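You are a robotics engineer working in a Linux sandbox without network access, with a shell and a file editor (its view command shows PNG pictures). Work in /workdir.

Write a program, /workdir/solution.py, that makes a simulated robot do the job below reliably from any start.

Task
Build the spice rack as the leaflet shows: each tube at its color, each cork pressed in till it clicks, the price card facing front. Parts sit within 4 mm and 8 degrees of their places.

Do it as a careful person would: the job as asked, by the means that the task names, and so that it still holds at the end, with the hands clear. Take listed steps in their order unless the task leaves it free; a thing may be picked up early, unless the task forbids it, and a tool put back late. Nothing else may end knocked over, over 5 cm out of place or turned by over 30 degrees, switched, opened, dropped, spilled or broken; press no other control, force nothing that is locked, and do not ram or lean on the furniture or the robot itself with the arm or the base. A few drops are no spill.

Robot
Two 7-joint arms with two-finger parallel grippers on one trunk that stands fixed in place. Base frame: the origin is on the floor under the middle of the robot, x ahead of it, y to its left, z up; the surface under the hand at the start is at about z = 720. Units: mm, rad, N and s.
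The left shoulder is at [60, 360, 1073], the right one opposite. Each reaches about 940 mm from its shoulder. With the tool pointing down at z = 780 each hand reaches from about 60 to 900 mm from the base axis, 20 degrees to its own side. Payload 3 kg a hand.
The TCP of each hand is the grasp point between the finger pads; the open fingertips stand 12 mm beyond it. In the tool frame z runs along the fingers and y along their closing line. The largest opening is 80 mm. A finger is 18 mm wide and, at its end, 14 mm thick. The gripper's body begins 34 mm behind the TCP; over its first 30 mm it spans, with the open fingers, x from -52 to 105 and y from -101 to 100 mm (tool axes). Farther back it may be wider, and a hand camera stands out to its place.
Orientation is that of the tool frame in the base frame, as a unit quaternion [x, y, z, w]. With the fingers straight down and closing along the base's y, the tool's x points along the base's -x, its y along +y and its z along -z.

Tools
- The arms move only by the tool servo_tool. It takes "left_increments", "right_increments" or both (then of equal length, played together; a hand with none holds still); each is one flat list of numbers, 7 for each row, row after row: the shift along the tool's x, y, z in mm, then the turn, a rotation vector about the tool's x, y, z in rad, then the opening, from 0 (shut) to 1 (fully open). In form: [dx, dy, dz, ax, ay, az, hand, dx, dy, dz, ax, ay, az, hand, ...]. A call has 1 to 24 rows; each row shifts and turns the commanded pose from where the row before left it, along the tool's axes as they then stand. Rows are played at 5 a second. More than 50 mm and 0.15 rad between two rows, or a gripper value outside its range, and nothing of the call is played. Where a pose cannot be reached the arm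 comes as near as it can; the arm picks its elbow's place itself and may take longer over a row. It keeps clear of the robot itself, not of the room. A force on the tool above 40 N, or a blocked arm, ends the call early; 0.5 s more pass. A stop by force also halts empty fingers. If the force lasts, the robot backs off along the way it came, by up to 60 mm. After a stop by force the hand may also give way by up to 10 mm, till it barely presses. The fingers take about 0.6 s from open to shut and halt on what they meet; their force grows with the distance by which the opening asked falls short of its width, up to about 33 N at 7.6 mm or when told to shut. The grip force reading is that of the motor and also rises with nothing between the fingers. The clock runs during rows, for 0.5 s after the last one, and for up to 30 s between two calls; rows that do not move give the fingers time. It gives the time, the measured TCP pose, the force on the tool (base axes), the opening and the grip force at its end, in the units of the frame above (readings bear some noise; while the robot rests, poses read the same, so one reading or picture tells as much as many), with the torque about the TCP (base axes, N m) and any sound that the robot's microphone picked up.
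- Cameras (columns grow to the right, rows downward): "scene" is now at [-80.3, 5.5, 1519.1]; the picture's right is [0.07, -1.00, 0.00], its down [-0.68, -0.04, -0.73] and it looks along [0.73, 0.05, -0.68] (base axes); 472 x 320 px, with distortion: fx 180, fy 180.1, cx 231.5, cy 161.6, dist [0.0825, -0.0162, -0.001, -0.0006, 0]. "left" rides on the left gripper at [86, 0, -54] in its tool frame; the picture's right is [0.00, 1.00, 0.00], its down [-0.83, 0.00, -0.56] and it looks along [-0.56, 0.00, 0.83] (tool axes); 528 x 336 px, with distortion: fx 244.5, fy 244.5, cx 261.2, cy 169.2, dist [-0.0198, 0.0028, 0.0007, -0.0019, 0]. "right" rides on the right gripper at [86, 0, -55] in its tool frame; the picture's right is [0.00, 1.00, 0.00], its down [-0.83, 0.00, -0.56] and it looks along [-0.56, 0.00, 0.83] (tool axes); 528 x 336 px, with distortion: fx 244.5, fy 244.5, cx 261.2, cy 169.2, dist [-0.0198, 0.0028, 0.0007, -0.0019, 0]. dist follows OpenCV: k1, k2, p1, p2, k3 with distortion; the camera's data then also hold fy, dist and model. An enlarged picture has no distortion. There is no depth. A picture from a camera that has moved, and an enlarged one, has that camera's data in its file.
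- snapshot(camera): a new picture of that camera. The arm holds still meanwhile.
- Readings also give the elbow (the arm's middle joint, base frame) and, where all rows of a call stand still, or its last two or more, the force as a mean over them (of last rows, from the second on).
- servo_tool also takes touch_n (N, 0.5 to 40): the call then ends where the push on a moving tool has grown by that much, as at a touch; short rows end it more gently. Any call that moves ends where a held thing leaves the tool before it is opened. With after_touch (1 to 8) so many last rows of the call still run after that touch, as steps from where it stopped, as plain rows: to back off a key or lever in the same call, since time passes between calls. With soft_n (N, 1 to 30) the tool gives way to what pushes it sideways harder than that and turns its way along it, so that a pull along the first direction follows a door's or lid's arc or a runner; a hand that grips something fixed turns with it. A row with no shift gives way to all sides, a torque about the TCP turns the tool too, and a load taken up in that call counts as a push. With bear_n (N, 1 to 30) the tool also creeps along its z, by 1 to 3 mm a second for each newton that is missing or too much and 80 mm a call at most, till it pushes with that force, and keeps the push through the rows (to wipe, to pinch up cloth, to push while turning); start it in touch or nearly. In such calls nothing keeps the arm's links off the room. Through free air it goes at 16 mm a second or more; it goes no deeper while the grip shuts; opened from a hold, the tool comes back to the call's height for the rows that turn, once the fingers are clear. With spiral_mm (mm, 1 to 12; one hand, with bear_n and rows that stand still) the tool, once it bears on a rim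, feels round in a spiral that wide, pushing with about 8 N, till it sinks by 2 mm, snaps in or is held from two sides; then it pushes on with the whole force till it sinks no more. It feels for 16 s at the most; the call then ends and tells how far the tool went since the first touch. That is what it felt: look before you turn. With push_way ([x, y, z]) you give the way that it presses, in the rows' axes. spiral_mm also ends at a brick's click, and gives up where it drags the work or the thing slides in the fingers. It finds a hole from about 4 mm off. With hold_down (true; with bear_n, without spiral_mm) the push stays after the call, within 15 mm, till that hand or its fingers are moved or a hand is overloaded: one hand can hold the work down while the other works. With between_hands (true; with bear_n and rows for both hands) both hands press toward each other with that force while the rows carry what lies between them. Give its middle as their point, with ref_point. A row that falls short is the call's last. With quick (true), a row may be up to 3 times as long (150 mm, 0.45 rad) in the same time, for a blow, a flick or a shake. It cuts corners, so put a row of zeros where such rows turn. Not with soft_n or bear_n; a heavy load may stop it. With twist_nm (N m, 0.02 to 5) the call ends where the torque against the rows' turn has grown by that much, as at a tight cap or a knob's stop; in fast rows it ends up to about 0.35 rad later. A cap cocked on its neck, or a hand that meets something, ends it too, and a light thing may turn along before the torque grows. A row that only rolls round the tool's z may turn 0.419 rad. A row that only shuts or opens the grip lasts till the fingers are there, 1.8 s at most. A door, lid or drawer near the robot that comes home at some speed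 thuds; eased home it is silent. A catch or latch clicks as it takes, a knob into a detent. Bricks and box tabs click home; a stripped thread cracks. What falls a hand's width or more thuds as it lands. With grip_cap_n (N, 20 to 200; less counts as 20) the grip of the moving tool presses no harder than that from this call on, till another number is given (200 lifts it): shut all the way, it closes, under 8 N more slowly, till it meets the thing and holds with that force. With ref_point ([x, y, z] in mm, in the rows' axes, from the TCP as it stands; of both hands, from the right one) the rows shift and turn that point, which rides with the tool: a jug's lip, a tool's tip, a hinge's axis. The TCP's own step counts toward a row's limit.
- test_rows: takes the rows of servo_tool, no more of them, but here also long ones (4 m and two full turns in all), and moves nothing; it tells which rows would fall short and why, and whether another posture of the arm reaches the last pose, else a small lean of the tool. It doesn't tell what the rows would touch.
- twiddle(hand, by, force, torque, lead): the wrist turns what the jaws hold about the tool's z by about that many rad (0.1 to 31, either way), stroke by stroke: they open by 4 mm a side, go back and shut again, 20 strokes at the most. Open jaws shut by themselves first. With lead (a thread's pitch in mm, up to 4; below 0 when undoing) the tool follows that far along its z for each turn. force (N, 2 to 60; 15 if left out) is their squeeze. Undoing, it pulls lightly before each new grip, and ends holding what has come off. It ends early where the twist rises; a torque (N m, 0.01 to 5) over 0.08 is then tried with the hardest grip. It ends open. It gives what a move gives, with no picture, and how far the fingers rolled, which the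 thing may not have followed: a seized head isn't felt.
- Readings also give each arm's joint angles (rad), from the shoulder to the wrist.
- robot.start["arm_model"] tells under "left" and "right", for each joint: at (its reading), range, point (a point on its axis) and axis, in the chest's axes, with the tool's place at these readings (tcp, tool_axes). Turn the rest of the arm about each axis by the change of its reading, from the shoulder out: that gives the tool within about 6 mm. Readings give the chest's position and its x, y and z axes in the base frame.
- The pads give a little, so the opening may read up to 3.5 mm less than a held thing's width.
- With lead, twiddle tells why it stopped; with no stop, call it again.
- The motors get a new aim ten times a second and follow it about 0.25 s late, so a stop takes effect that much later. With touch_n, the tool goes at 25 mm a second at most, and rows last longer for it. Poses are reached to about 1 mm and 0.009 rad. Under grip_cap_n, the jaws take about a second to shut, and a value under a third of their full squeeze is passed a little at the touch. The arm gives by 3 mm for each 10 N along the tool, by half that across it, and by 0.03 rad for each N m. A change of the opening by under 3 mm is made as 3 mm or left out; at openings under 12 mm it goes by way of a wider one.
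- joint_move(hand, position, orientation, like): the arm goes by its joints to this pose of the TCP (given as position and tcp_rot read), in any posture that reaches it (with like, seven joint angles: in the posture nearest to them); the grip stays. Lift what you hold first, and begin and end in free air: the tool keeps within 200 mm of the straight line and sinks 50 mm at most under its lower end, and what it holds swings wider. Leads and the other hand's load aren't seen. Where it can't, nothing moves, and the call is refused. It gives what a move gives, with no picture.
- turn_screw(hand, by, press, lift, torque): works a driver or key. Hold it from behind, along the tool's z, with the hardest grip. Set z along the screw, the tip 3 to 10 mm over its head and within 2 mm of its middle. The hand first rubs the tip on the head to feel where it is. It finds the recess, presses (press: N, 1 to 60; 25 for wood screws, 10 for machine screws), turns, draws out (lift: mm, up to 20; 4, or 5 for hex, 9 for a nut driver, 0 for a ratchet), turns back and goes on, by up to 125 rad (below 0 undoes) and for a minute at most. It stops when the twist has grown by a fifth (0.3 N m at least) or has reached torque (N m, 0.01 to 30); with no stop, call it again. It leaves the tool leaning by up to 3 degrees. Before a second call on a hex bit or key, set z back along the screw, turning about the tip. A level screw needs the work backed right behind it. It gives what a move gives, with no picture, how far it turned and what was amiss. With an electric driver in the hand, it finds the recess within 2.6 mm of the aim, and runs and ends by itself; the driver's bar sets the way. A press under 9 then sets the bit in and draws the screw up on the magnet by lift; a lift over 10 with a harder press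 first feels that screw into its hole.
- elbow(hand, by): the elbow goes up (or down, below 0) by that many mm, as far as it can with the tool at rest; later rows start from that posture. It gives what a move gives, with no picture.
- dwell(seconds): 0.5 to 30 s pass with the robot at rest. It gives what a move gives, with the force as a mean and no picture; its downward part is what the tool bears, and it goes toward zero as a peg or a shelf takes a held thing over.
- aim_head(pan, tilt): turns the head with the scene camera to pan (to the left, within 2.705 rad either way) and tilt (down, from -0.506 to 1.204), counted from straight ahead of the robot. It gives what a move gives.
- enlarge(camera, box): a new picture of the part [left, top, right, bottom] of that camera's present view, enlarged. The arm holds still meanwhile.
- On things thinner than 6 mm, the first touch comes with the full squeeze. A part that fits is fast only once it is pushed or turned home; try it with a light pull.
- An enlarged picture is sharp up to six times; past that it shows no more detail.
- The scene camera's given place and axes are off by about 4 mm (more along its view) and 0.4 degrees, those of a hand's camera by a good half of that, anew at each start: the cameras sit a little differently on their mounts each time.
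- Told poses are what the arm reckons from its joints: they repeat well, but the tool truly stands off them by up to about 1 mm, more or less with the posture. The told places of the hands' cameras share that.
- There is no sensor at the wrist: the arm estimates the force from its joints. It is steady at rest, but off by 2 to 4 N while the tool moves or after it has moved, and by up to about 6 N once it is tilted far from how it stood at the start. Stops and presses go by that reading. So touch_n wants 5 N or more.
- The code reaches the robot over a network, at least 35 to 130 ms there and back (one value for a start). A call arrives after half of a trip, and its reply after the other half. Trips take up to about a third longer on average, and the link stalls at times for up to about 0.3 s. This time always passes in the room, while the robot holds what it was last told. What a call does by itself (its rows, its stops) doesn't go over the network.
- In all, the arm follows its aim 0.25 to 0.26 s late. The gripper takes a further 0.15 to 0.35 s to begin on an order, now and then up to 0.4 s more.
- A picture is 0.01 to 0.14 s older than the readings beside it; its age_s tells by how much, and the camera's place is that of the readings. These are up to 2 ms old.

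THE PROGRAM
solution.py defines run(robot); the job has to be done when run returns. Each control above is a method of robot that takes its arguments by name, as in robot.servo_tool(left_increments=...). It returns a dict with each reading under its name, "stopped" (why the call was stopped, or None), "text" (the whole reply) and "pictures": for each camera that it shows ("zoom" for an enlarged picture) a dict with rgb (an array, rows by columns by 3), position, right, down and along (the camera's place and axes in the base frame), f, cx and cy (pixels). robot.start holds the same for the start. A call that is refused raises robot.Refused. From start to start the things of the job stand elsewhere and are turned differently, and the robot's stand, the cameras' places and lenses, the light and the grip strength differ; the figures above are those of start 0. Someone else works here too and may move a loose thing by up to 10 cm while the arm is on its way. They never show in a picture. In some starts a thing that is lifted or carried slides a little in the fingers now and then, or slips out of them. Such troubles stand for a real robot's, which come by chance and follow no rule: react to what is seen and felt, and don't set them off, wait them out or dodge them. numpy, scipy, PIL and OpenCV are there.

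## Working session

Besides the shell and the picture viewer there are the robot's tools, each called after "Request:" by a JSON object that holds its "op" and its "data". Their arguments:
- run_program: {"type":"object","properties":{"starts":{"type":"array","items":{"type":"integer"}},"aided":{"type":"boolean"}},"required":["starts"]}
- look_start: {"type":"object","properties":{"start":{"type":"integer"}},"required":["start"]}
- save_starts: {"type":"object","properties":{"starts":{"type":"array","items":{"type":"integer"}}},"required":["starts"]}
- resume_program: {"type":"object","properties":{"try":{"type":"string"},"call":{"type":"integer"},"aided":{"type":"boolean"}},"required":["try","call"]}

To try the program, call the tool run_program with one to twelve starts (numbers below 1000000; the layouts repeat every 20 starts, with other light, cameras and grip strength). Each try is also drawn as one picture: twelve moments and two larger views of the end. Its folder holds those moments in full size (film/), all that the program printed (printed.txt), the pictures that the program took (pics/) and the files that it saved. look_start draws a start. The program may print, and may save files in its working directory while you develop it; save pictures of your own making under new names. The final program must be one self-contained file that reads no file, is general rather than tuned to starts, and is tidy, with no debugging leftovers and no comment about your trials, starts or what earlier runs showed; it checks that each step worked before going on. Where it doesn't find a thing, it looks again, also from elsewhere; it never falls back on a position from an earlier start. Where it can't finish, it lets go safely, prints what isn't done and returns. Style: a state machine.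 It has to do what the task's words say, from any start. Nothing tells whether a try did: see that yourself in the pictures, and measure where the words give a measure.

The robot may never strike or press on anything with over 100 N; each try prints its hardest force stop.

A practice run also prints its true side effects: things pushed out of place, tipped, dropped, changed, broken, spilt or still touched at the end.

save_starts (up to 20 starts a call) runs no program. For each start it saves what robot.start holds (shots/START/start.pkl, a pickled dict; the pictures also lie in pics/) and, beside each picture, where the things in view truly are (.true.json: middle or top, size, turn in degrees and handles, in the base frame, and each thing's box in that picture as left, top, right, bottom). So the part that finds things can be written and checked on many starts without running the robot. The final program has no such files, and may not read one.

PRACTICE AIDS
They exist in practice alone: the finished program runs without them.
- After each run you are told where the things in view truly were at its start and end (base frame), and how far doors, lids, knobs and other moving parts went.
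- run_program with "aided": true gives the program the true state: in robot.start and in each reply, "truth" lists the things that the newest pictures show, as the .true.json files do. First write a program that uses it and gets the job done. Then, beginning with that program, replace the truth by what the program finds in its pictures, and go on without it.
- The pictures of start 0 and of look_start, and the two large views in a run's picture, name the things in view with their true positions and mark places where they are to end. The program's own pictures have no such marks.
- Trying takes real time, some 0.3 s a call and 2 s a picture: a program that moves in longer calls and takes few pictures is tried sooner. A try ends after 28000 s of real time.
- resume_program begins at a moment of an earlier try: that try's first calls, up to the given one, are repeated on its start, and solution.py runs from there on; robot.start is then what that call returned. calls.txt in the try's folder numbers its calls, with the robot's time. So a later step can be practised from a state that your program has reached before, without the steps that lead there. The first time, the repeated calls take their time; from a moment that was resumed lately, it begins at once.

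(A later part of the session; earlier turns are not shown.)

```bash
cd /workdir && sed -n 1,330p src/d_job.py
```

```text
# ---------------------------------------------------------------- the kit

@dataclass(frozen=True)
class Kind:
    name: str
    shape: Shape
    count: int
    width: float      # between the pads
    room: float       # beside each pad as the fingers come and go
    sunk: float       # how deep it stands in its holder
    symmetry: float   # the least turn about the vertical that leaves it looking the same; 0 if round
    grips: tuple      # heading against the part, pitch, and the grasp point ahead of and above its middle


ENDS = Kind("end", END, 2, 12, 10, 12, 180, ((0, 12, 2, 24), (0, 40, -10, 16)))
RAILS = Kind("rail", RAIL, 1, 52, 10, 0, 180, ((-90, 25, 0, 4), (90, 25, 0, 4)))
TUBES = Kind("tube", TUBE, 8, 22, 5, 26, 0, ((0, 30, -3, 42),))
CORKS = Kind("cork", CORK, 8, 24, 5, 10, 0, ((0, 30, -1.5, 15.5), (0, 36, -2, 15.5), (0, 22, 0, 15.5)))
CARDS = Kind("card", CARD, 1, 60, 8, 16, 360, ((0, 45, -3, 15),))
COLOURS = {"end": WALNUT, "rail": WOOD, "cork": WOOD, "card": WHITE, **SPICES}


@dataclass(eq=False)
class Place:
    """Where a part goes; depth is its way from the mouth to the seat."""
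    name: str
    kind: Kind
    pose: np.ndarray
    depth: float
    in_rack: bool = True
    attempts: int = 0


@dataclass(eq=False)
class Part:
    name: str
    kind: Kind
    pose: np.ndarray = None
    home: Place = None
    at: Place = None
    sunk: float = 0.0


@dataclass
class Transfer:
    part: Part
    goal: Place
    arm: Arm
    hold: np.ndarray    # the part in the tool's frame
    pick: np.ndarray    # the part's pose as it is taken
    seat: np.ndarray    # and as it is to end
    misses: int = 0

    @property
    def corking(self):
        return self.part.kind is CORKS and self.goal.in_rack

    @property
    def held_pose(self):
        return self.arm.pose @ self.hold


class State(Enum):
    SURVEY = auto()
    CHOOSE = auto()
    SEARCH = auto()
    LOCATE = auto()
    GRASP = auto()
    CARRY = auto()
    ALIGN = auto()
    INSERT = auto()
    PRESS = auto()
    RELEASE = auto()
    TAMP = auto()
    VERIFY = auto()
    RECOVER = auto()
    INSPECT = auto()
    FINISH = auto()


TABLE_HEIGHT = 720.0
LOOKOUTS = ((540, 220, 1020), (480, 380, 1060), (620, 160, 1060))
VANTAGES = ((0, 300), (0, 320), (-25, 300), (15, 360))
TOUCH = 7.0
LOOK_HEIGHT = 55.0
MOST_MISSES = 3
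BETWEEN_TUBES = (55, 45)    # headings at which the fingers pass the next tubes in the row
SEATED = 5.5


# ---------------------------------------------------------------- the job

class Builder:
    def __init__(self, robot):
        self.link = Link(robot)
        self.arms = [Arm(self.link, "left"), Arm(self.link, "right")]
        self.base = self.ground = self.job = None
        self.parts, self.places = [], []
        self.troubles = self.searches = 0

    def run(self):
        state = State.SURVEY
        while state:
            try:
                state = getattr(self, state.name.lower())()
            except Trouble as trouble:
                print(f"{state.name.lower()}: {trouble}")
                self.troubles += 1
                state = None if state is State.FINISH else State.RECOVER if self.troubles < 10 else State.FINISH
        self.report()

    # ---- looking

    @property
    def board(self):
        return spot(self.base)[2] + BASE.low[2]

    def other(self, arm):
        return self.arms[arm is self.arms[0]]

    def look(self, arm, point=None, span=np.inf):
        point = place(arm.pose, 100 * Z) if point is None else point
        picture = self.link.picture(arm.side, arm.box_around(point, span))
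        return View(picture, arm.camera, arm.pose, [(hand_shape(each.gap), each.pose) for each in self.arms])

    def scene(self, without=None):
        """The shapes and poses of the base and of the parts whose places are known."""
        return [(BASE, self.base)] + [(part.kind.shape, part.pose) for part in self.parts
                                      if part is not without and part.pose is not None]

    def matcher(self, part, views, floor=-np.inf):
        return Matcher(part.kind.shape, COLOURS[part.name], views, floor, self.scene(part)[1:])

    def travel(self, arm, target):
        arm.travel(target, self.board + 165)

    def stand_by(self, arm):
        """Takes the arm to its side, from where its camera overlooks the rack."""
        station = self.base @ frame((-235, 370 * arm.sign, 210)) @ attitude(180 - 55 * arm.sign, -45)
        if norm(spot(arm.pose) - spot(station)) > 5:
            self.travel(arm, station)

    def look_down(self, arm, point, heading, height):
        pose = frame((point[0], point[1], self.board + height)) @ attitude(heading, 30) @ frame(-spot(arm.camera.mount))
        self.travel(arm, pose)
        return self.look(arm, np.array([point[0], point[1], self.board]), 0.95 * height)

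    def scan(self, arm):
        """Views from above of the arm's half of the board."""
        low, high = self.ground.min(axis=0), self.ground.max(axis=0)
        middle, half = (low + high) / 2, (high - low) / 2
        swing, height = VANTAGES[self.searches % len(VANTAGES)]
        views = [self.look_down(arm, middle + half * (ahead, aside * arm.sign, 0), (heading + swing) * arm.sign, height)
                 for ahead, aside, heading in ((-0.3, 0.68, 0), (0.35, 0.68, 0), (0.3, 0.15, -45), (-0.3, 0.15, -20))]
        self.stand_by(arm)
        return views

    def find_board(self, views):
        """Learns the board's colour in each camera; gives a grid of the points on it."""
        corners = []
        for view in views:
            mask = cv2.morphologyEx(view.board_pixels().astype(np.uint8), cv2.MORPH_OPEN, np.ones((5, 5)))
            count, labels, stats, _ = cv2.connectedComponentsWithStats(mask)
            if count < 2 or stats[1:, cv2.CC_STAT_AREA].max() < 0.03 * mask.size:
                return None
            board = labels == 1 + stats[1:, cv2.CC_STAT_AREA].argmax()
            view.camera.board = np.median(view.colours[board], axis=0)
            corners.append(view.on_plane(cv2.convexHull(np.argwhere(board)[:, ::-1])[:, 0], TABLE_HEIGHT + 10))
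        low, high = np.vstack(corners).min(axis=0), np.vstack(corners).max(axis=0)
        return np.array([(x, y, 0) for x in np.arange(low[0], high[0], 4) for y in np.arange(low[1], high[1], 4)])

    def find_base(self, views, heights, rise):
        """The base's pose, its middle within the rise of one of the heights; None if it isn't seen."""
        matcher = Matcher(BASE, WOOD, views)
        points = np.vstack([self.ground[::3] + height * Z for height in heights])
        seeds = matcher.seeds(points, [turn(Z, heading) for heading in range(-40, 41, 4)], 5)
        fits = [matcher.fit(seed, (12, 20, rise, 0, 0, 2), (5, 5, rise / 2, 0, 0, 2), count=1, grid=4) for seed in seeds]
        best = max(fits, key=lambda fit: fit.score, default=None)
        return best.pose if best and best.score > SEEN else None

    def find_standing(self, kind, views):
        """The poses of parts of this kind that stand in their holders, leaving out the known ones."""
        known = self.scene()
        height = self.board - kind.shape.low[2] + (12 if kind is RAILS else 1)
        points = self.ground + height * Z
        for shape, pose in known:
            points = points[~shape.contains(place(inv(pose), points * (1, 1, 0) + spot(pose) * Z), 8)]
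        matcher = Matcher(kind.shape, COLOURS.get(kind.name), views, height + kind.shape.low[2] + kind.sunk, known)
        spin = np.degrees(8 / kind.shape.high[:2].max())
        rests = [turn(Z, heading) for heading in np.arange(-90, 90, spin)] if kind.symmetry else [np.eye(4)]
        spans = (8, 8, 0, 0, 0, spin if kind.symmetry else 0)
        guesses = [matcher.guesses(seed, frame(spot(seed)), spans, 1)[0]
                   for seed in matcher.seeds(points, rests, 5 + 4 * kind.count)]
        slack = (3, 3, 3, 0, 0, 3 if kind.symmetry else 0)
        fits = [matcher.refine(guess, frame(spot(guess)), slack) for guess in guesses]
        poses = []
        for fit in sorted(fits, key=lambda fit: -fit.score):
            if fit.score > SEEN and not any(kind.shape.meets(shape, inv(fit.pose) @ pose, 4) for shape, pose in known):
                poses.append(fit.pose)
                known = known + [(kind.shape, fit.pose)]
        return poses

    def take_stock(self, views):
        """Looks in the views for the parts whose places aren't known."""
        for kind in (RAILS, ENDS, CARDS, CORKS, TUBES):
            missing = [part for part in self.parts if part.kind is kind and part.pose is None]
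            poses = self.find_standing(kind, views)[:len(missing)] if missing else []
            if not poses:
                continue
            if kind is TUBES:
                names = name_colours([self.spice_colour(pose, views) for pose in poses], [p.name for p in missing])
                missing = [next(part for part in missing if part.name == name) for name in names]
            height = np.median([spot(pose)[2] for pose in poses])
            for part, pose in zip(missing, poses):
                part.pose, part.sunk = raised(pose, height - spot(pose)[2]), kind.sunk
                if kind is CARDS and not self.shows_print(part.pose):
                    part.pose = part.pose @ turn(Z, 180)
                part.at = Place(part.name, kind, part.pose, kind.sunk, in_rack=False)
                part.home = part.home or part.at

    def sight(self, part, goal, views):
        """The part's pose if the views show it in the place, seated or not; else None."""
        kind = part.kind
        lean, spin = 2 * (kind is not CORKS), 2 * bool(kind.symmetry)
        floor = spot(goal.pose)[2] + kind.shape.low[2] + min(goal.depth, 12) * (kind is not RAILS)
        matcher = self.matcher(part, views, floor)
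        fit = matcher.fit(raised(goal.pose, 5), (2, 2, 8, 0, 0, 0), (2, 2, 2, lean, lean, spin))
        return fit.pose if matcher.confirms(fit) else None

    def check(self, part, views):
        """Takes the part off the list of the placed ones unless the views show it seated."""
        seat = part.at.pose
        part.pose = self.sight(part, part.at, views)
        if part.pose is None or norm(spot(part.pose) - spot(seat)) > 4 or angle_between(part.pose[:3, 2], Z) > 6:
            part.at = None

    def measure_hold(self, job, views):
        """Finds how the part lies in the fingers: it may have slid between the pads, or swung as well."""
        hand, matcher = job.arm.pose, self.matcher(job.part, views)
        slid = matcher.fit(job.held_pose, (16, 0, 20, 0, 0, 0), (5, 0.5, 5, 0.15, 0, 0.15), hand)
        swung = matcher.fit(job.held_pose, (16, 0, 20, 0, 22, 0), (5, 0.5, 5, 0.15, 5, 0.15), hand)
        fit = swung if swung.score > slid.score + 1.8 / job.part.kind.shape.radius else slid
        if fit.score > SEEN:
            job.hold = inv(hand) @ fit.pose

    def follow_rack(self, job, views):
        """Keeps track of the rack, which stands loose; tells how far it has moved."""
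        held = [(job.part.kind.shape, job.held_pose)]
        near = (6, 6, 0, 0, 0, 1), (2, 2, 0, 0, 0, 0.3)
        views = views + [self.look(self.other(job.arm), spot(self.base), 210)]
        fit = Matcher(BASE, WOOD, views, others=self.scene()[1:] + held).fit(self.base, *near, count=2)
        if fit.score < SEEN:
            wide = [self.look(arm) for arm in self.arms]
            found = self.find_base(wide, [spot(self.base)[2]], 0)
            fit = fit if found is None else Matcher(BASE, WOOD, wide + views, others=held).fit(found, *near)
        distance = norm(place(fit.pose, BASE.core) - place(self.base, BASE.core), axis=1).max()
        if fit.score < SEEN or distance < 3:
            return 0.0
        change = fit.pose @ inv(self.base)
        for each in self.places + [part for part in self.parts if part.at in self.places]:
            each.pose = change @ each.pose
        self.base, job.seat = fit.pose, change @ job.seat
        return distance

    def find_mouth(self, job, views):
        """Puts the cork's seat over the mouth of its tube, which leans a little in the rack."""
        tube = min((part for part in self.parts if part.kind is TUBES and part.at in self.places),
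                   key=lambda part: norm(spot(part.pose) - spot(job.seat)))
        others = self.scene(tube)[1:] + [(CORK, job.held_pose)]
        matcher = Matcher(TUBE, COLOURS[tube.name], views, spot(tube.at.pose)[2] + 26, others)
        fit = matcher.fit(tube.at.pose, (4, 4, 0, 0, 0, 0), (3, 3, 0.7, 0, 0, 0), count=5, grid=1)
        if fit.score > SEEN:
            job.goal.pose[:2, 3] = job.seat[:2, 3] = spot(fit.pose)[:2]

    def shows_print(self, pose):
        """Whether the card's side toward the robot is the printed one, which is partly dark."""
        arm = min(self.arms, key=lambda arm: norm(spot(arm.pose) - spot(pose)))
        view = self.look(arm, spot(pose), 100)
        face = place(pose, [(-1.5, y, z) for y in range(-24, 25, 3) for z in range(-4, 19, 2)])
        ink, paper = np.percentile(view.sample(view.colours, view.project(face))[:, 2], (20, 85))
        return ink < paper - 0.3

    def read_labels(self, views):
        """The colours of the swatches on the base's front, hole by hole."""
        colours = []
        for y in HOLES:
            points = place(self.base, [(BASE.low[0], y + along, z) for along in range(-10, 11, 2) for z in (3.2, 4, 4.8)])
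            colours.append(np.mean([view.colour_at(points) for view in views if view.sees(points).all()], axis=0))
        return name_colours(colours, list(SPICES))

    def spice_colour(self, pose, views):
        points = place(pose, TUBE.core[:4])
        nearest = min(views, key=lambda view: (not view.sees(points).all(), norm((spot(view.pose) - spot(pose))[:2])))
        return nearest.colour_at(points)

    def list_places(self, labels):
        """The rack's places in the order of the leaflet's steps."""
        def seat(x, y, z):
            return self.base @ frame((x, y, BASE.high[2] + z))

        holes = dict(zip(labels, HOLES))
        return ([Place("end", ENDS, seat(ROW, y, 25), 11) for y in END_SLOTS]
                + [Place("rail", RAILS, seat(ROW, 0, 54), 11)]
                + [Place(name, TUBES, seat(ROW, holes[name], 38), 70) for name in SPICES]
                + [Place("cork", CORKS, seat(ROW, y, 90), 10) for y in HOLES]
                + [Place("card", CARDS, seat(CARD_SLOT, 0, 13), 12)])

    # ---- planning

    def open_places(self):
        return [each for each in self.places if all(part.at is not each for part in self.parts)]

    def plan(self, spares, goal):
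        """The transfer of one of the parts to the goal, or on its way there, that leaves the most room."""
        for margin in range(6, 0, -1):
            job = self.transfer(spares, goal, margin) or self.relay(spares, goal, margin)
            if job:
                return job
        return None

    def transfer(self, spares, goal, margin):
        """A transfer by an arm and a grip that reach both the part and the goal, or None."""
        for part in spares:
            for arm in sorted(self.arms, key=lambda arm: norm(spot(part.pose) - arm.shoulder)):
                for heading, pitch, ahead, above in part.kind.grips:
                    hold = inv(turn(Z, heading) @ frame((ahead, 0, above)) @ attitude(0, pitch))
                    pick = self.facing(part.pose, part, arm, hold, margin)
                    seat = None if pick is None else self.facing(goal.pose, part, arm, hold, margin, goal.in_rack)
                    if seat is not None:
                        return Transfer(part, goal, arm, hold, pick, seat)
```

```bash
cd /workdir && sed -n '331,$p' src/d_job.py
```

```text
        return None

    def relay(self, spares, goal, margin):
        """A transfer to an empty holder from which the other arm can take the part on to the goal."""
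        taken = [part.at for part in self.parts]
        homes = [part.home for part in self.parts if part.name == goal.name and part.home and part.home not in taken]
        onward = (home for home in homes if self.transfer([Part(goal.name, goal.kind, home.pose)], goal, margin))
        return next(filter(None, (self.transfer(spares, home, margin) for home in onward)), None)

    def within_reach(self, arm, pose, part, margin):
        """Whether the arm gets to the pose with its hand clear of the other parts, both by the margin."""
        return arm.spare_reach(pose) > 2 * margin and not any(
            HAND_BODY.meets(shape, inv(pose) @ other, margin) for shape, other in self.scene(part))

    def facing(self, pose, part, arm, hold, margin, in_rack=False):
        """The same pose, turned within the part's symmetry so that the arm can hold it there, or None."""
        symmetry = part.kind.symmetry
        spin = arm.bearing_to(spot(pose)) - bearing(pose[:3, 0])
        if symmetry:
            spins = [symmetry * round(spin / symmetry)]
        elif in_rack:
            spins = bearing(self.base[:3, 0]) - bearing(pose[:3, 0]) - arm.sign * np.array(BETWEEN_TUBES)
        else:
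            spins = spin + np.array(sorted(range(-30, 31, 3), key=abs))
        poses = (pose @ turn(Z, spin) for spin in spins)
        return next((pose for pose in poses if self.within_reach(arm, pose @ inv(hold), part, margin)), None)

    def clear_height(self, job):
        """How high the part's foot has to be to pass over what stands near its way."""
        way = np.linspace(spot(job.pick), spot(job.seat), 20)[:, :2]
        tops = [spot(pose)[2] + job.part.kind.shape.low[2] + depth
                for pose, depth in ((job.pick, job.part.sunk), (job.seat, job.goal.depth))]
        for part in self.parts:
            if part is not job.part and part.pose is not None:
                near = norm(part.kind.shape.high[:2]) + norm(job.part.kind.shape.high[:2]) + 15
                if norm(way - spot(part.pose)[:2], axis=1).min() < near:
                    tops.append(spot(part.pose)[2] + part.kind.shape.high[2])
        return max(tops) + 25

    def holding(self):
        return self.job.arm.opening == 0 and abs(self.job.arm.gap - self.job.part.kind.width) < 4

    def short_of_seat(self):
        return spot(self.job.held_pose)[2] - spot(self.job.seat)[2]

    def press_till_click(self):
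        for force in (22, 30):
            if not self.job.arm.clicked:
                self.job.arm.feel(-40 * Z, force, 2)

    def let_go(self):
        arm, kind = self.job.arm, self.job.part.kind
        arm.grip(kind.width + 2 * kind.room)
        arm.go(raised(arm.aim, LOOK_HEIGHT), 15)

    # ---- the states

    def survey(self):
        for x, y, z in LOOKOUTS:
            for arm in sorted(self.arms, key=lambda arm: arm.sign * spot(arm.pose)[1]):
                arm.travel(frame((x, arm.sign * y, z)) @ attitude(180, -10), z)
            wide = [self.look(arm) for arm in self.arms]
            self.ground = self.find_board(wide)
            self.base = None if self.ground is None else self.find_base(wide, TABLE_HEIGHT + np.array([0, 18, 36]), 12)
            if self.base is not None:
                break
        else:
            return State.FINISH
        fronts = [self.look(arm, spot(self.base), 250) for arm in self.arms]
        for arm in self.arms:
            self.stand_by(arm)
        sides, tops = [self.look(arm, spot(self.base), 210) for arm in self.arms], []
        for arm in self.arms:
            views = self.scan(arm)
            centre_camera(arm.camera, views)
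            tops += views
        self.base = calibrate([arm.camera for arm in self.arms], fronts + sides + tops, self.base)
        self.places = self.list_places(self.read_labels(fronts))
        self.parts = [Part(each.name, each.kind) for each in self.places]
        self.take_stock(tops)
        return State.CHOOSE

    def choose(self):
        if not self.open_places():
            return State.INSPECT
        goal = self.open_places()[0]
        goal.attempts += 1
        if goal.attempts > 6:
            return State.FINISH
        spares = sorted((part for part in self.parts
                         if part.name == goal.name and part.pose is not None and part.at not in self.places),
                        key=lambda part: abs(spot(inv(goal.pose) @ part.pose)[1]))
        self.job = self.plan(spares, goal)
        return State.LOCATE if self.job else State.SEARCH

    def search(self):
        self.searches += 1
        for arm in self.arms:
            self.stand_by(arm)
        views = [view for arm in self.arms for view in self.scan(arm)]
        self.take_stock(views)
        goal = self.open_places()[0]
        for part in [part for part in self.parts if part.name == goal.name and part.pose is None][:1]:
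            part.pose, part.sunk = self.sight(part, goal, views), goal.depth
        return State.CHOOSE

    def locate(self):
        job = self.job
        part, arm, kind = job.part, job.arm, job.part.kind
        self.stand_by(self.other(arm))
        arm.opening = min(kind.width + 2 * kind.room + 6, arm.FULL_GAP)
        self.travel(arm, raised(job.pick @ inv(job.hold), LOOK_HEIGHT))
        view = self.look(arm, spot(part.pose), 2 * kind.shape.high[:2].max() + 60)
        spin = 3 if kind.symmetry else 0
        matcher = self.matcher(part, [view], spot(part.pose)[2] + kind.shape.low[2] + part.sunk)
        fit = matcher.fit(job.pick, (8, 8, 0, 0, 0, spin), (3, 3, 0.5, 0, 0, spin))
        if not matcher.confirms(fit):
            part.pose = part.at = self.job = None
            return State.SEARCH
        part.pose = job.pick = fit.pose
        if part.at:
            part.at.pose = fit.pose
        return State.GRASP

    def grasp(self):
        job = self.job
        arm, target = job.arm, job.pick @ inv(job.hold)
        arm.go(raised(target, 30), 20)
        touched = arm.feel(spot(target) - spot(arm.aim), 10, 3)
        if touched and norm(spot(arm.pose) - spot(target)) > 3:
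            raise Trouble(f"the fingers met something at the {job.part.name}")
        grasped = arm.pose
        arm.grip(0, grip_cap_n=20 if job.part.kind is CARDS else 200)
        if not self.holding():
            raise Trouble(f"the fingers missed the {job.part.name}")
        job.hold = frame((spot(inv(grasped) @ job.pick) - spot(job.hold)) * (1, 0, 1)) @ job.hold
        job.part.pose = job.part.at = None
        return State.CARRY

    def carry(self):
        job = self.job
        job.arm.go(raised(job.arm.aim, job.part.sunk + 8), 8)
        height = self.clear_height(job) - job.part.kind.shape.low[2] + spot(inv(job.hold))[2]
        clear_of_mouth = frame(-15 * job.corking * X)
        job.arm.travel(raised(job.seat, job.goal.depth + 25) @ clear_of_mouth @ inv(job.hold), height)
        return State.ALIGN

    def align(self):
        job = self.job
        arm, shape = job.arm, job.part.kind.shape
        if not self.holding():
            raise Trouble(f"the {job.part.name} has left the fingers")
        centre, span = spot(job.held_pose) - 12 * job.corking * Z, 2 * shape.radius + 50
        views = [self.look(arm, centre, span - 2 * shape.high[2]),
                 self.look(self.other(arm), centre, min(span + 20 * job.corking, 230))]
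        self.measure_hold(job, views)
        if job.goal.in_rack and self.follow_rack(job, views) > 6:
            return State.CARRY
        if job.corking:
            self.find_mouth(job, views)
        if job.misses < MOST_MISSES and self.within_reach(arm, job.seat @ inv(job.hold), job.part, 0):
            return State.INSERT
        home = self.facing(job.part.home.pose, job.part, arm, job.hold, 0)
        if job.goal is job.part.home or home is None:
            return State.FINISH
        job.pick, job.seat, job.goal, job.misses = job.seat, home, job.part.home, 0
        return State.CARRY

    def insert(self):
        job = self.job
        arm, kind = job.arm, job.part.kind
        nudge = place(turn(Z, 140 * (job.misses + 2 * job.goal.attempts)), 0.6 * job.misses * X)
        above = frame(nudge) @ raised(job.seat, job.goal.depth + 5)
        arm.settle(above @ inv(job.hold), place(above, kind.shape.low * Z))
        arm.clicked = False
        arm.feel(-Z * (self.short_of_seat() + 4), TOUCH)
        if self.holding() and self.short_of_seat() > SEATED and not job.corking:
            arm.spiral(4, 8)
        if not self.holding():
            raise Trouble(f"the {job.part.name} has left the fingers")
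        if self.short_of_seat() < SEATED:
            return State.PRESS if job.corking else State.RELEASE
        job.misses += 1
        arm.go(raised(arm.aim, job.goal.depth + 5 - self.short_of_seat()), 8)
        return State.CARRY

    def press(self):
        self.press_till_click()
        return State.RELEASE

    def release(self):
        job = self.job
        self.let_go()
        job.part.pose, job.part.at, job.part.sunk = job.seat, job.goal, job.goal.depth
        if not job.goal.in_rack:
            job.part.home = job.goal
        return State.TAMP if job.corking and not job.arm.clicked else State.VERIFY

    def tamp(self):
        """Presses a cork that hasn't clicked yet with the shut fingertips."""
        arm = self.job.arm
        arm.grip(0)
        arm.go(frame(place(self.job.seat, 45 * Z), arm.aim[:3, :3]))
        self.press_till_click()
        arm.go(raised(arm.aim, LOOK_HEIGHT), 15)
        arm.grip(arm.FULL_GAP / 2)
        if not arm.clicked:
            print("a cork was pressed in, but no click was heard")
        return State.VERIFY

    def verify(self):
        job, self.job = self.job, None
        span = min(2 * job.part.kind.shape.radius + 40, 230)
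        self.check(job.part, [self.look(arm, spot(job.seat), span) for arm in self.arms])
        return State.CHOOSE

    def recover(self):
        """Goes on with a part that is still held; else backs off and looks for it again."""
        for arm in self.arms:
            arm.aim = arm.pose
        if self.job and self.holding():
            self.job.misses += 1
            return State.CARRY
        if self.job:
            self.let_go()
            self.job = None
        return State.CHOOSE if self.parts else State.SURVEY

    def inspect(self):
        """A last look at the parts that show on the finished rack."""
        for arm in self.arms:
            self.stand_by(arm)
        views = [self.look(arm, place(self.base, (0, 70 * arm.sign, 60)), 200) for arm in self.arms]
        for part in self.parts:
            if part.kind in (CORKS, CARDS):
                self.check(part, views)
        return State.CHOOSE if self.open_places() else State.FINISH

    def finish(self):
        job = self.job
        if job and self.holding():
            self.travel(job.arm, raised(frame(spot(job.part.home.pose), job.seat[:3, :3]), 60) @ inv(job.hold))
            job.arm.feel(-80 * Z, TOUCH)
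            self.let_go()
        if self.base is not None:
            for arm in self.arms:
                self.stand_by(arm)
        return None

    def report(self):
        missing = [each.name for each in self.open_places()] if self.places else ["everything"]
        print("not done: " + ", ".join(missing) if missing else "the rack is built")


def run(robot):
    Builder(robot).run()
```

```bash
cd /workdir && cat dev/ld.py dev/sub.py dev/lg.sh dev/bf.sh dev/sm.py; ls runs; ls runs/023_start15 runs/023_start15/* | head -60
```

```text
import sys,pickle,time,glob
sys.path.insert(0,'/workdir')
exec(open('/workdir/src/final.py').read())
from mont import mont
np.set_printoptions(precision=2,suppress=True,linewidth=200)
def img(p): return cv2.imdecode(p['jpg'],1)
class Data:
    def __init__(s,run):
        s.dir=glob.glob(f'/workdir/runs/{run}*')[0]; s.d=pickle.load(open(s.dir+'/data.pkl','rb')); s.pics=s.d['pics']; s.fits=s.d['fits']; s.base=s.d['base']
        s.cams={h:Camera(c,b) for h,(c,b) in s.d['cams'].items()}
    def view(s,i):
        p=s.pics[i]; v=View(dict(p,rgb=img(p)[...,::-1]),s.cams[p['side']],p['hands'][p['side']=='right'][1],[(hand_shape(g),T) for g,T in p['hands']]); v.index=i; v.img=img(p); return v
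    def matcher(s,k):
        f=s.fits[k]; return Matcher(globals()[f['shape']],f['colour'],[s.view(i) for i in f['views']],f['floor'],[(globals()[n],p) for n,p in f['others']])
    def show(s,k,pose=None):
        m=s.matcher(k); ims=[draw(v,m.shape,s.fits[k]['out'] if pose is None else pose,m.floor,m.others) for v in m.views]
        for im in ims: cv2.putText(im,f"{k} {s.fits[k]['state']} {s.fits[k]['score']:.2f}",(3,14),0,.5,(0,255,255),1)
        return ims
def draw(view,shape,pose,floor=-np.inf,others=(),im=None,col=(255,0,255)):
    if im is None: im=view.img.copy()
    o=view.outline(shape,pose,floor,others)
    for u,r in zip(view.project(place(pose,o[:,:3])),o):
        cv2.circle(im,tuple(np.round(u).astype(int).tolist()),1,col if r[6:].any() else (255,255,0),-1)
    return im
def told(p): return frame(p['position'],Rotation.from_matrix(np.transpose([p[k] for k in('right','down','along')])).as_matrix())
def recal(D,told_axes=False):
    for h,c in D.cams.items():
        p=next(p for p in D.pics if p['side']==h); c.mount=inv(p['hands'][h=='right'][1])@told(p)
    if told_axes:
        M=turn((-26.8,-26.8,87.08))
        for p in D.pics: p['hands'][p['side']=='right'][1][:3,:3]=(told(p)@inv(M))[:3,:3]
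        for c in D.cams.values(): c.mount[:3,:3]=M[:3,:3]
    sv=[D.view(i) for i,p in enumerate(D.pics) if p['state']=='survey'][2:14]
    centre_camera(D.cams['left'],sv[4:8]); centre_camera(D.cams['right'],sv[8:12])
    old=D.base; D.base=calibrate(list(D.cams.values()),sv,D.base); return old
def sub(f,a,b):
    f='/workdir/src/'+f; s=open(f).read(); assert s.count(a)==1,(a,s.count(a)); open(f,'w').write(s.replace(a,b))
def between(f,a,b,new):
    f='/workdir/src/'+f; s=open(f).read(); i=s.index(a); j=s.index(b,i+1); open(f,'w').write(s[:i]+new+s[j:])
# usage: lg.sh run  -> compact log
sed -e 's/true //; s/yaw //; s/  */ /g; s/\[ /[/g; s/the force on the tool changed by as much[^"]*/TOUCH/; s/stopped in row//; s/(left hand)//; s/(right hand)//; s/touch_n/tn/; s/; the commanded pose is now the measured one//; s/ tool went since the first touch//' $(ls -d /workdir/runs/$1* | head -1)/log.txt | grep -v -e '^ part' -e '^ places' -e 'BASE' | sed "s,.stops so far[^N]*N.\,* *,," | grep -v "^ #.*\[\]$"
for d in /workdir/runs/$1*; do echo $d; grep ^base $d/log.txt; awk '/^==/{p=1} p' $d/log.txt | grep -E 'fit[0-9]+ BASE' | sed -E 's/.* s=([0-9.]+).* at \[([^]]*)\] d .*/\1 \2/' | awk 'NR%'${2:-1}'==0{printf "%s:%.1f,%.1f ", substr($1,2),$2-812,$3-70}'; echo; done
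# one line per transfer
import sys,re,glob
for run in sys.argv[1:]:
  for d in sorted(glob.glob(f'/workdir/runs/{run}*')):
    out=[]; cur=None
    for l in open(d+'/log.txt'):
        if l.startswith('=='):
            m=re.match(r'== (\w+) (\w)\w+ -> \[\s*([\d.-]+)\s+([\d.-]+).*call (\d+)',l); out.append(f"\n{m[1]}{m[2]} y{float(m[4]):.0f} #{m[5]}:")
        elif l.startswith('  hold'):
            m=re.match(r'  hold \[\s*([\d.-]+)\s+([\d.-]+)\s+([\d.-]+)\s*\] pitch ([\d.]+) -> (\w+)',l); out.append(f"h({float(m[1]):.0f},{float(m[3]):.0f},{float(m[4]):.0f})"+('' if m[5]=='INSERT' else m[5]))
        elif 'spiral' in l: m=re.search(r'touch: (\[[^\]]*\])',l); out.append('spiral'+(m[1].replace(' ','') if m else '?'))
        elif l.startswith('  insert'): m=re.match(r'  insert -> (\w+) short ([\d.-]+)',l); out.append(f"{'MISS' if m[1] in('ALIGN','CARRY') else 'in'}{m[2]}")
        elif l.startswith('  press'): out.append('click' if 'clicked True' in l else 'NOCLICK')
        elif l.startswith('  verify BAD'): out.append('BAD')
        elif 'TROUBLE' in l or 'Error' in l or l.startswith(('  search','end')): out.append(l.strip()[:110])
        elif l.startswith('  RACK'): out.append('RACK'+l.split()[2])
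        elif l.startswith('  tamp'): out.append('TAMP'+l.split()[2])
        elif 'thud' in l: out.append('THUD')
    text=' '.join(out)
    if '-a' not in sys.argv: text='\n'.join(x for x in text.split('\n') if re.search('RACK|MISS|spiral|NOCL|BAD|TROUB|Error|search|end \d|THUD|CARRY|FINISH',x))
    print(d.split('/')[-1]); print(text)
002_start0
003_start0
004_start0
005_start0
006_start0
007_start0
008_start0
008_start1
009_start0
010_start0
010_start1
010_start2
010_start3
010_start4
010_start5
011_start0
012_start1
012_start6
013_start0
013_start1
013_start2
014_start0
015_start1
016_start1
017_start7
017_start8
018_start10
018_start9
021_start11
021_start12
021_start13
021_start14
021_start15
021_start16
022_start10
023_start11
023_start12
023_start13
023_start14
023_start15
023_start16
runs/023_start15/calls.txt
runs/023_start15/data.pkl
runs/023_start15/film.png
runs/023_start15/log.txt
runs/023_start15/printed.txt
runs/023_start15/solution.py

runs/023_start15:
calls.txt
data.pkl
film
film.png
log.txt
pics
printed.txt
solution.py

runs/023_start15/film:
00_0s.png
01_41s.png
02_95s.png
03_133s.png
04_209s.png
05_331s.png
06_432s.png
07_592s.png
08_812s.png
09_1003s.png
10_1173s.png
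11_1349s.png

runs/023_start15/pics:
000_left.json
000_left.png
000_right.json
000_right.png
000_scene.json
000_scene.png
006_zoom.json
006_zoom.png
007_zoom.json
007_zoom.png
008_zoom.json
008_zoom.png
009_zoom.json
009_zoom.png
013_zoom.json
013_zoom.png
014_zoom.json
014_zoom.png
017_zoom.json
017_zoom.png
019_zoom.json
019_zoom.png
021_zoom.json
021_zoom.png
024_zoom.json
024_zoom.png
029_zoom.json
029_zoom.png
```

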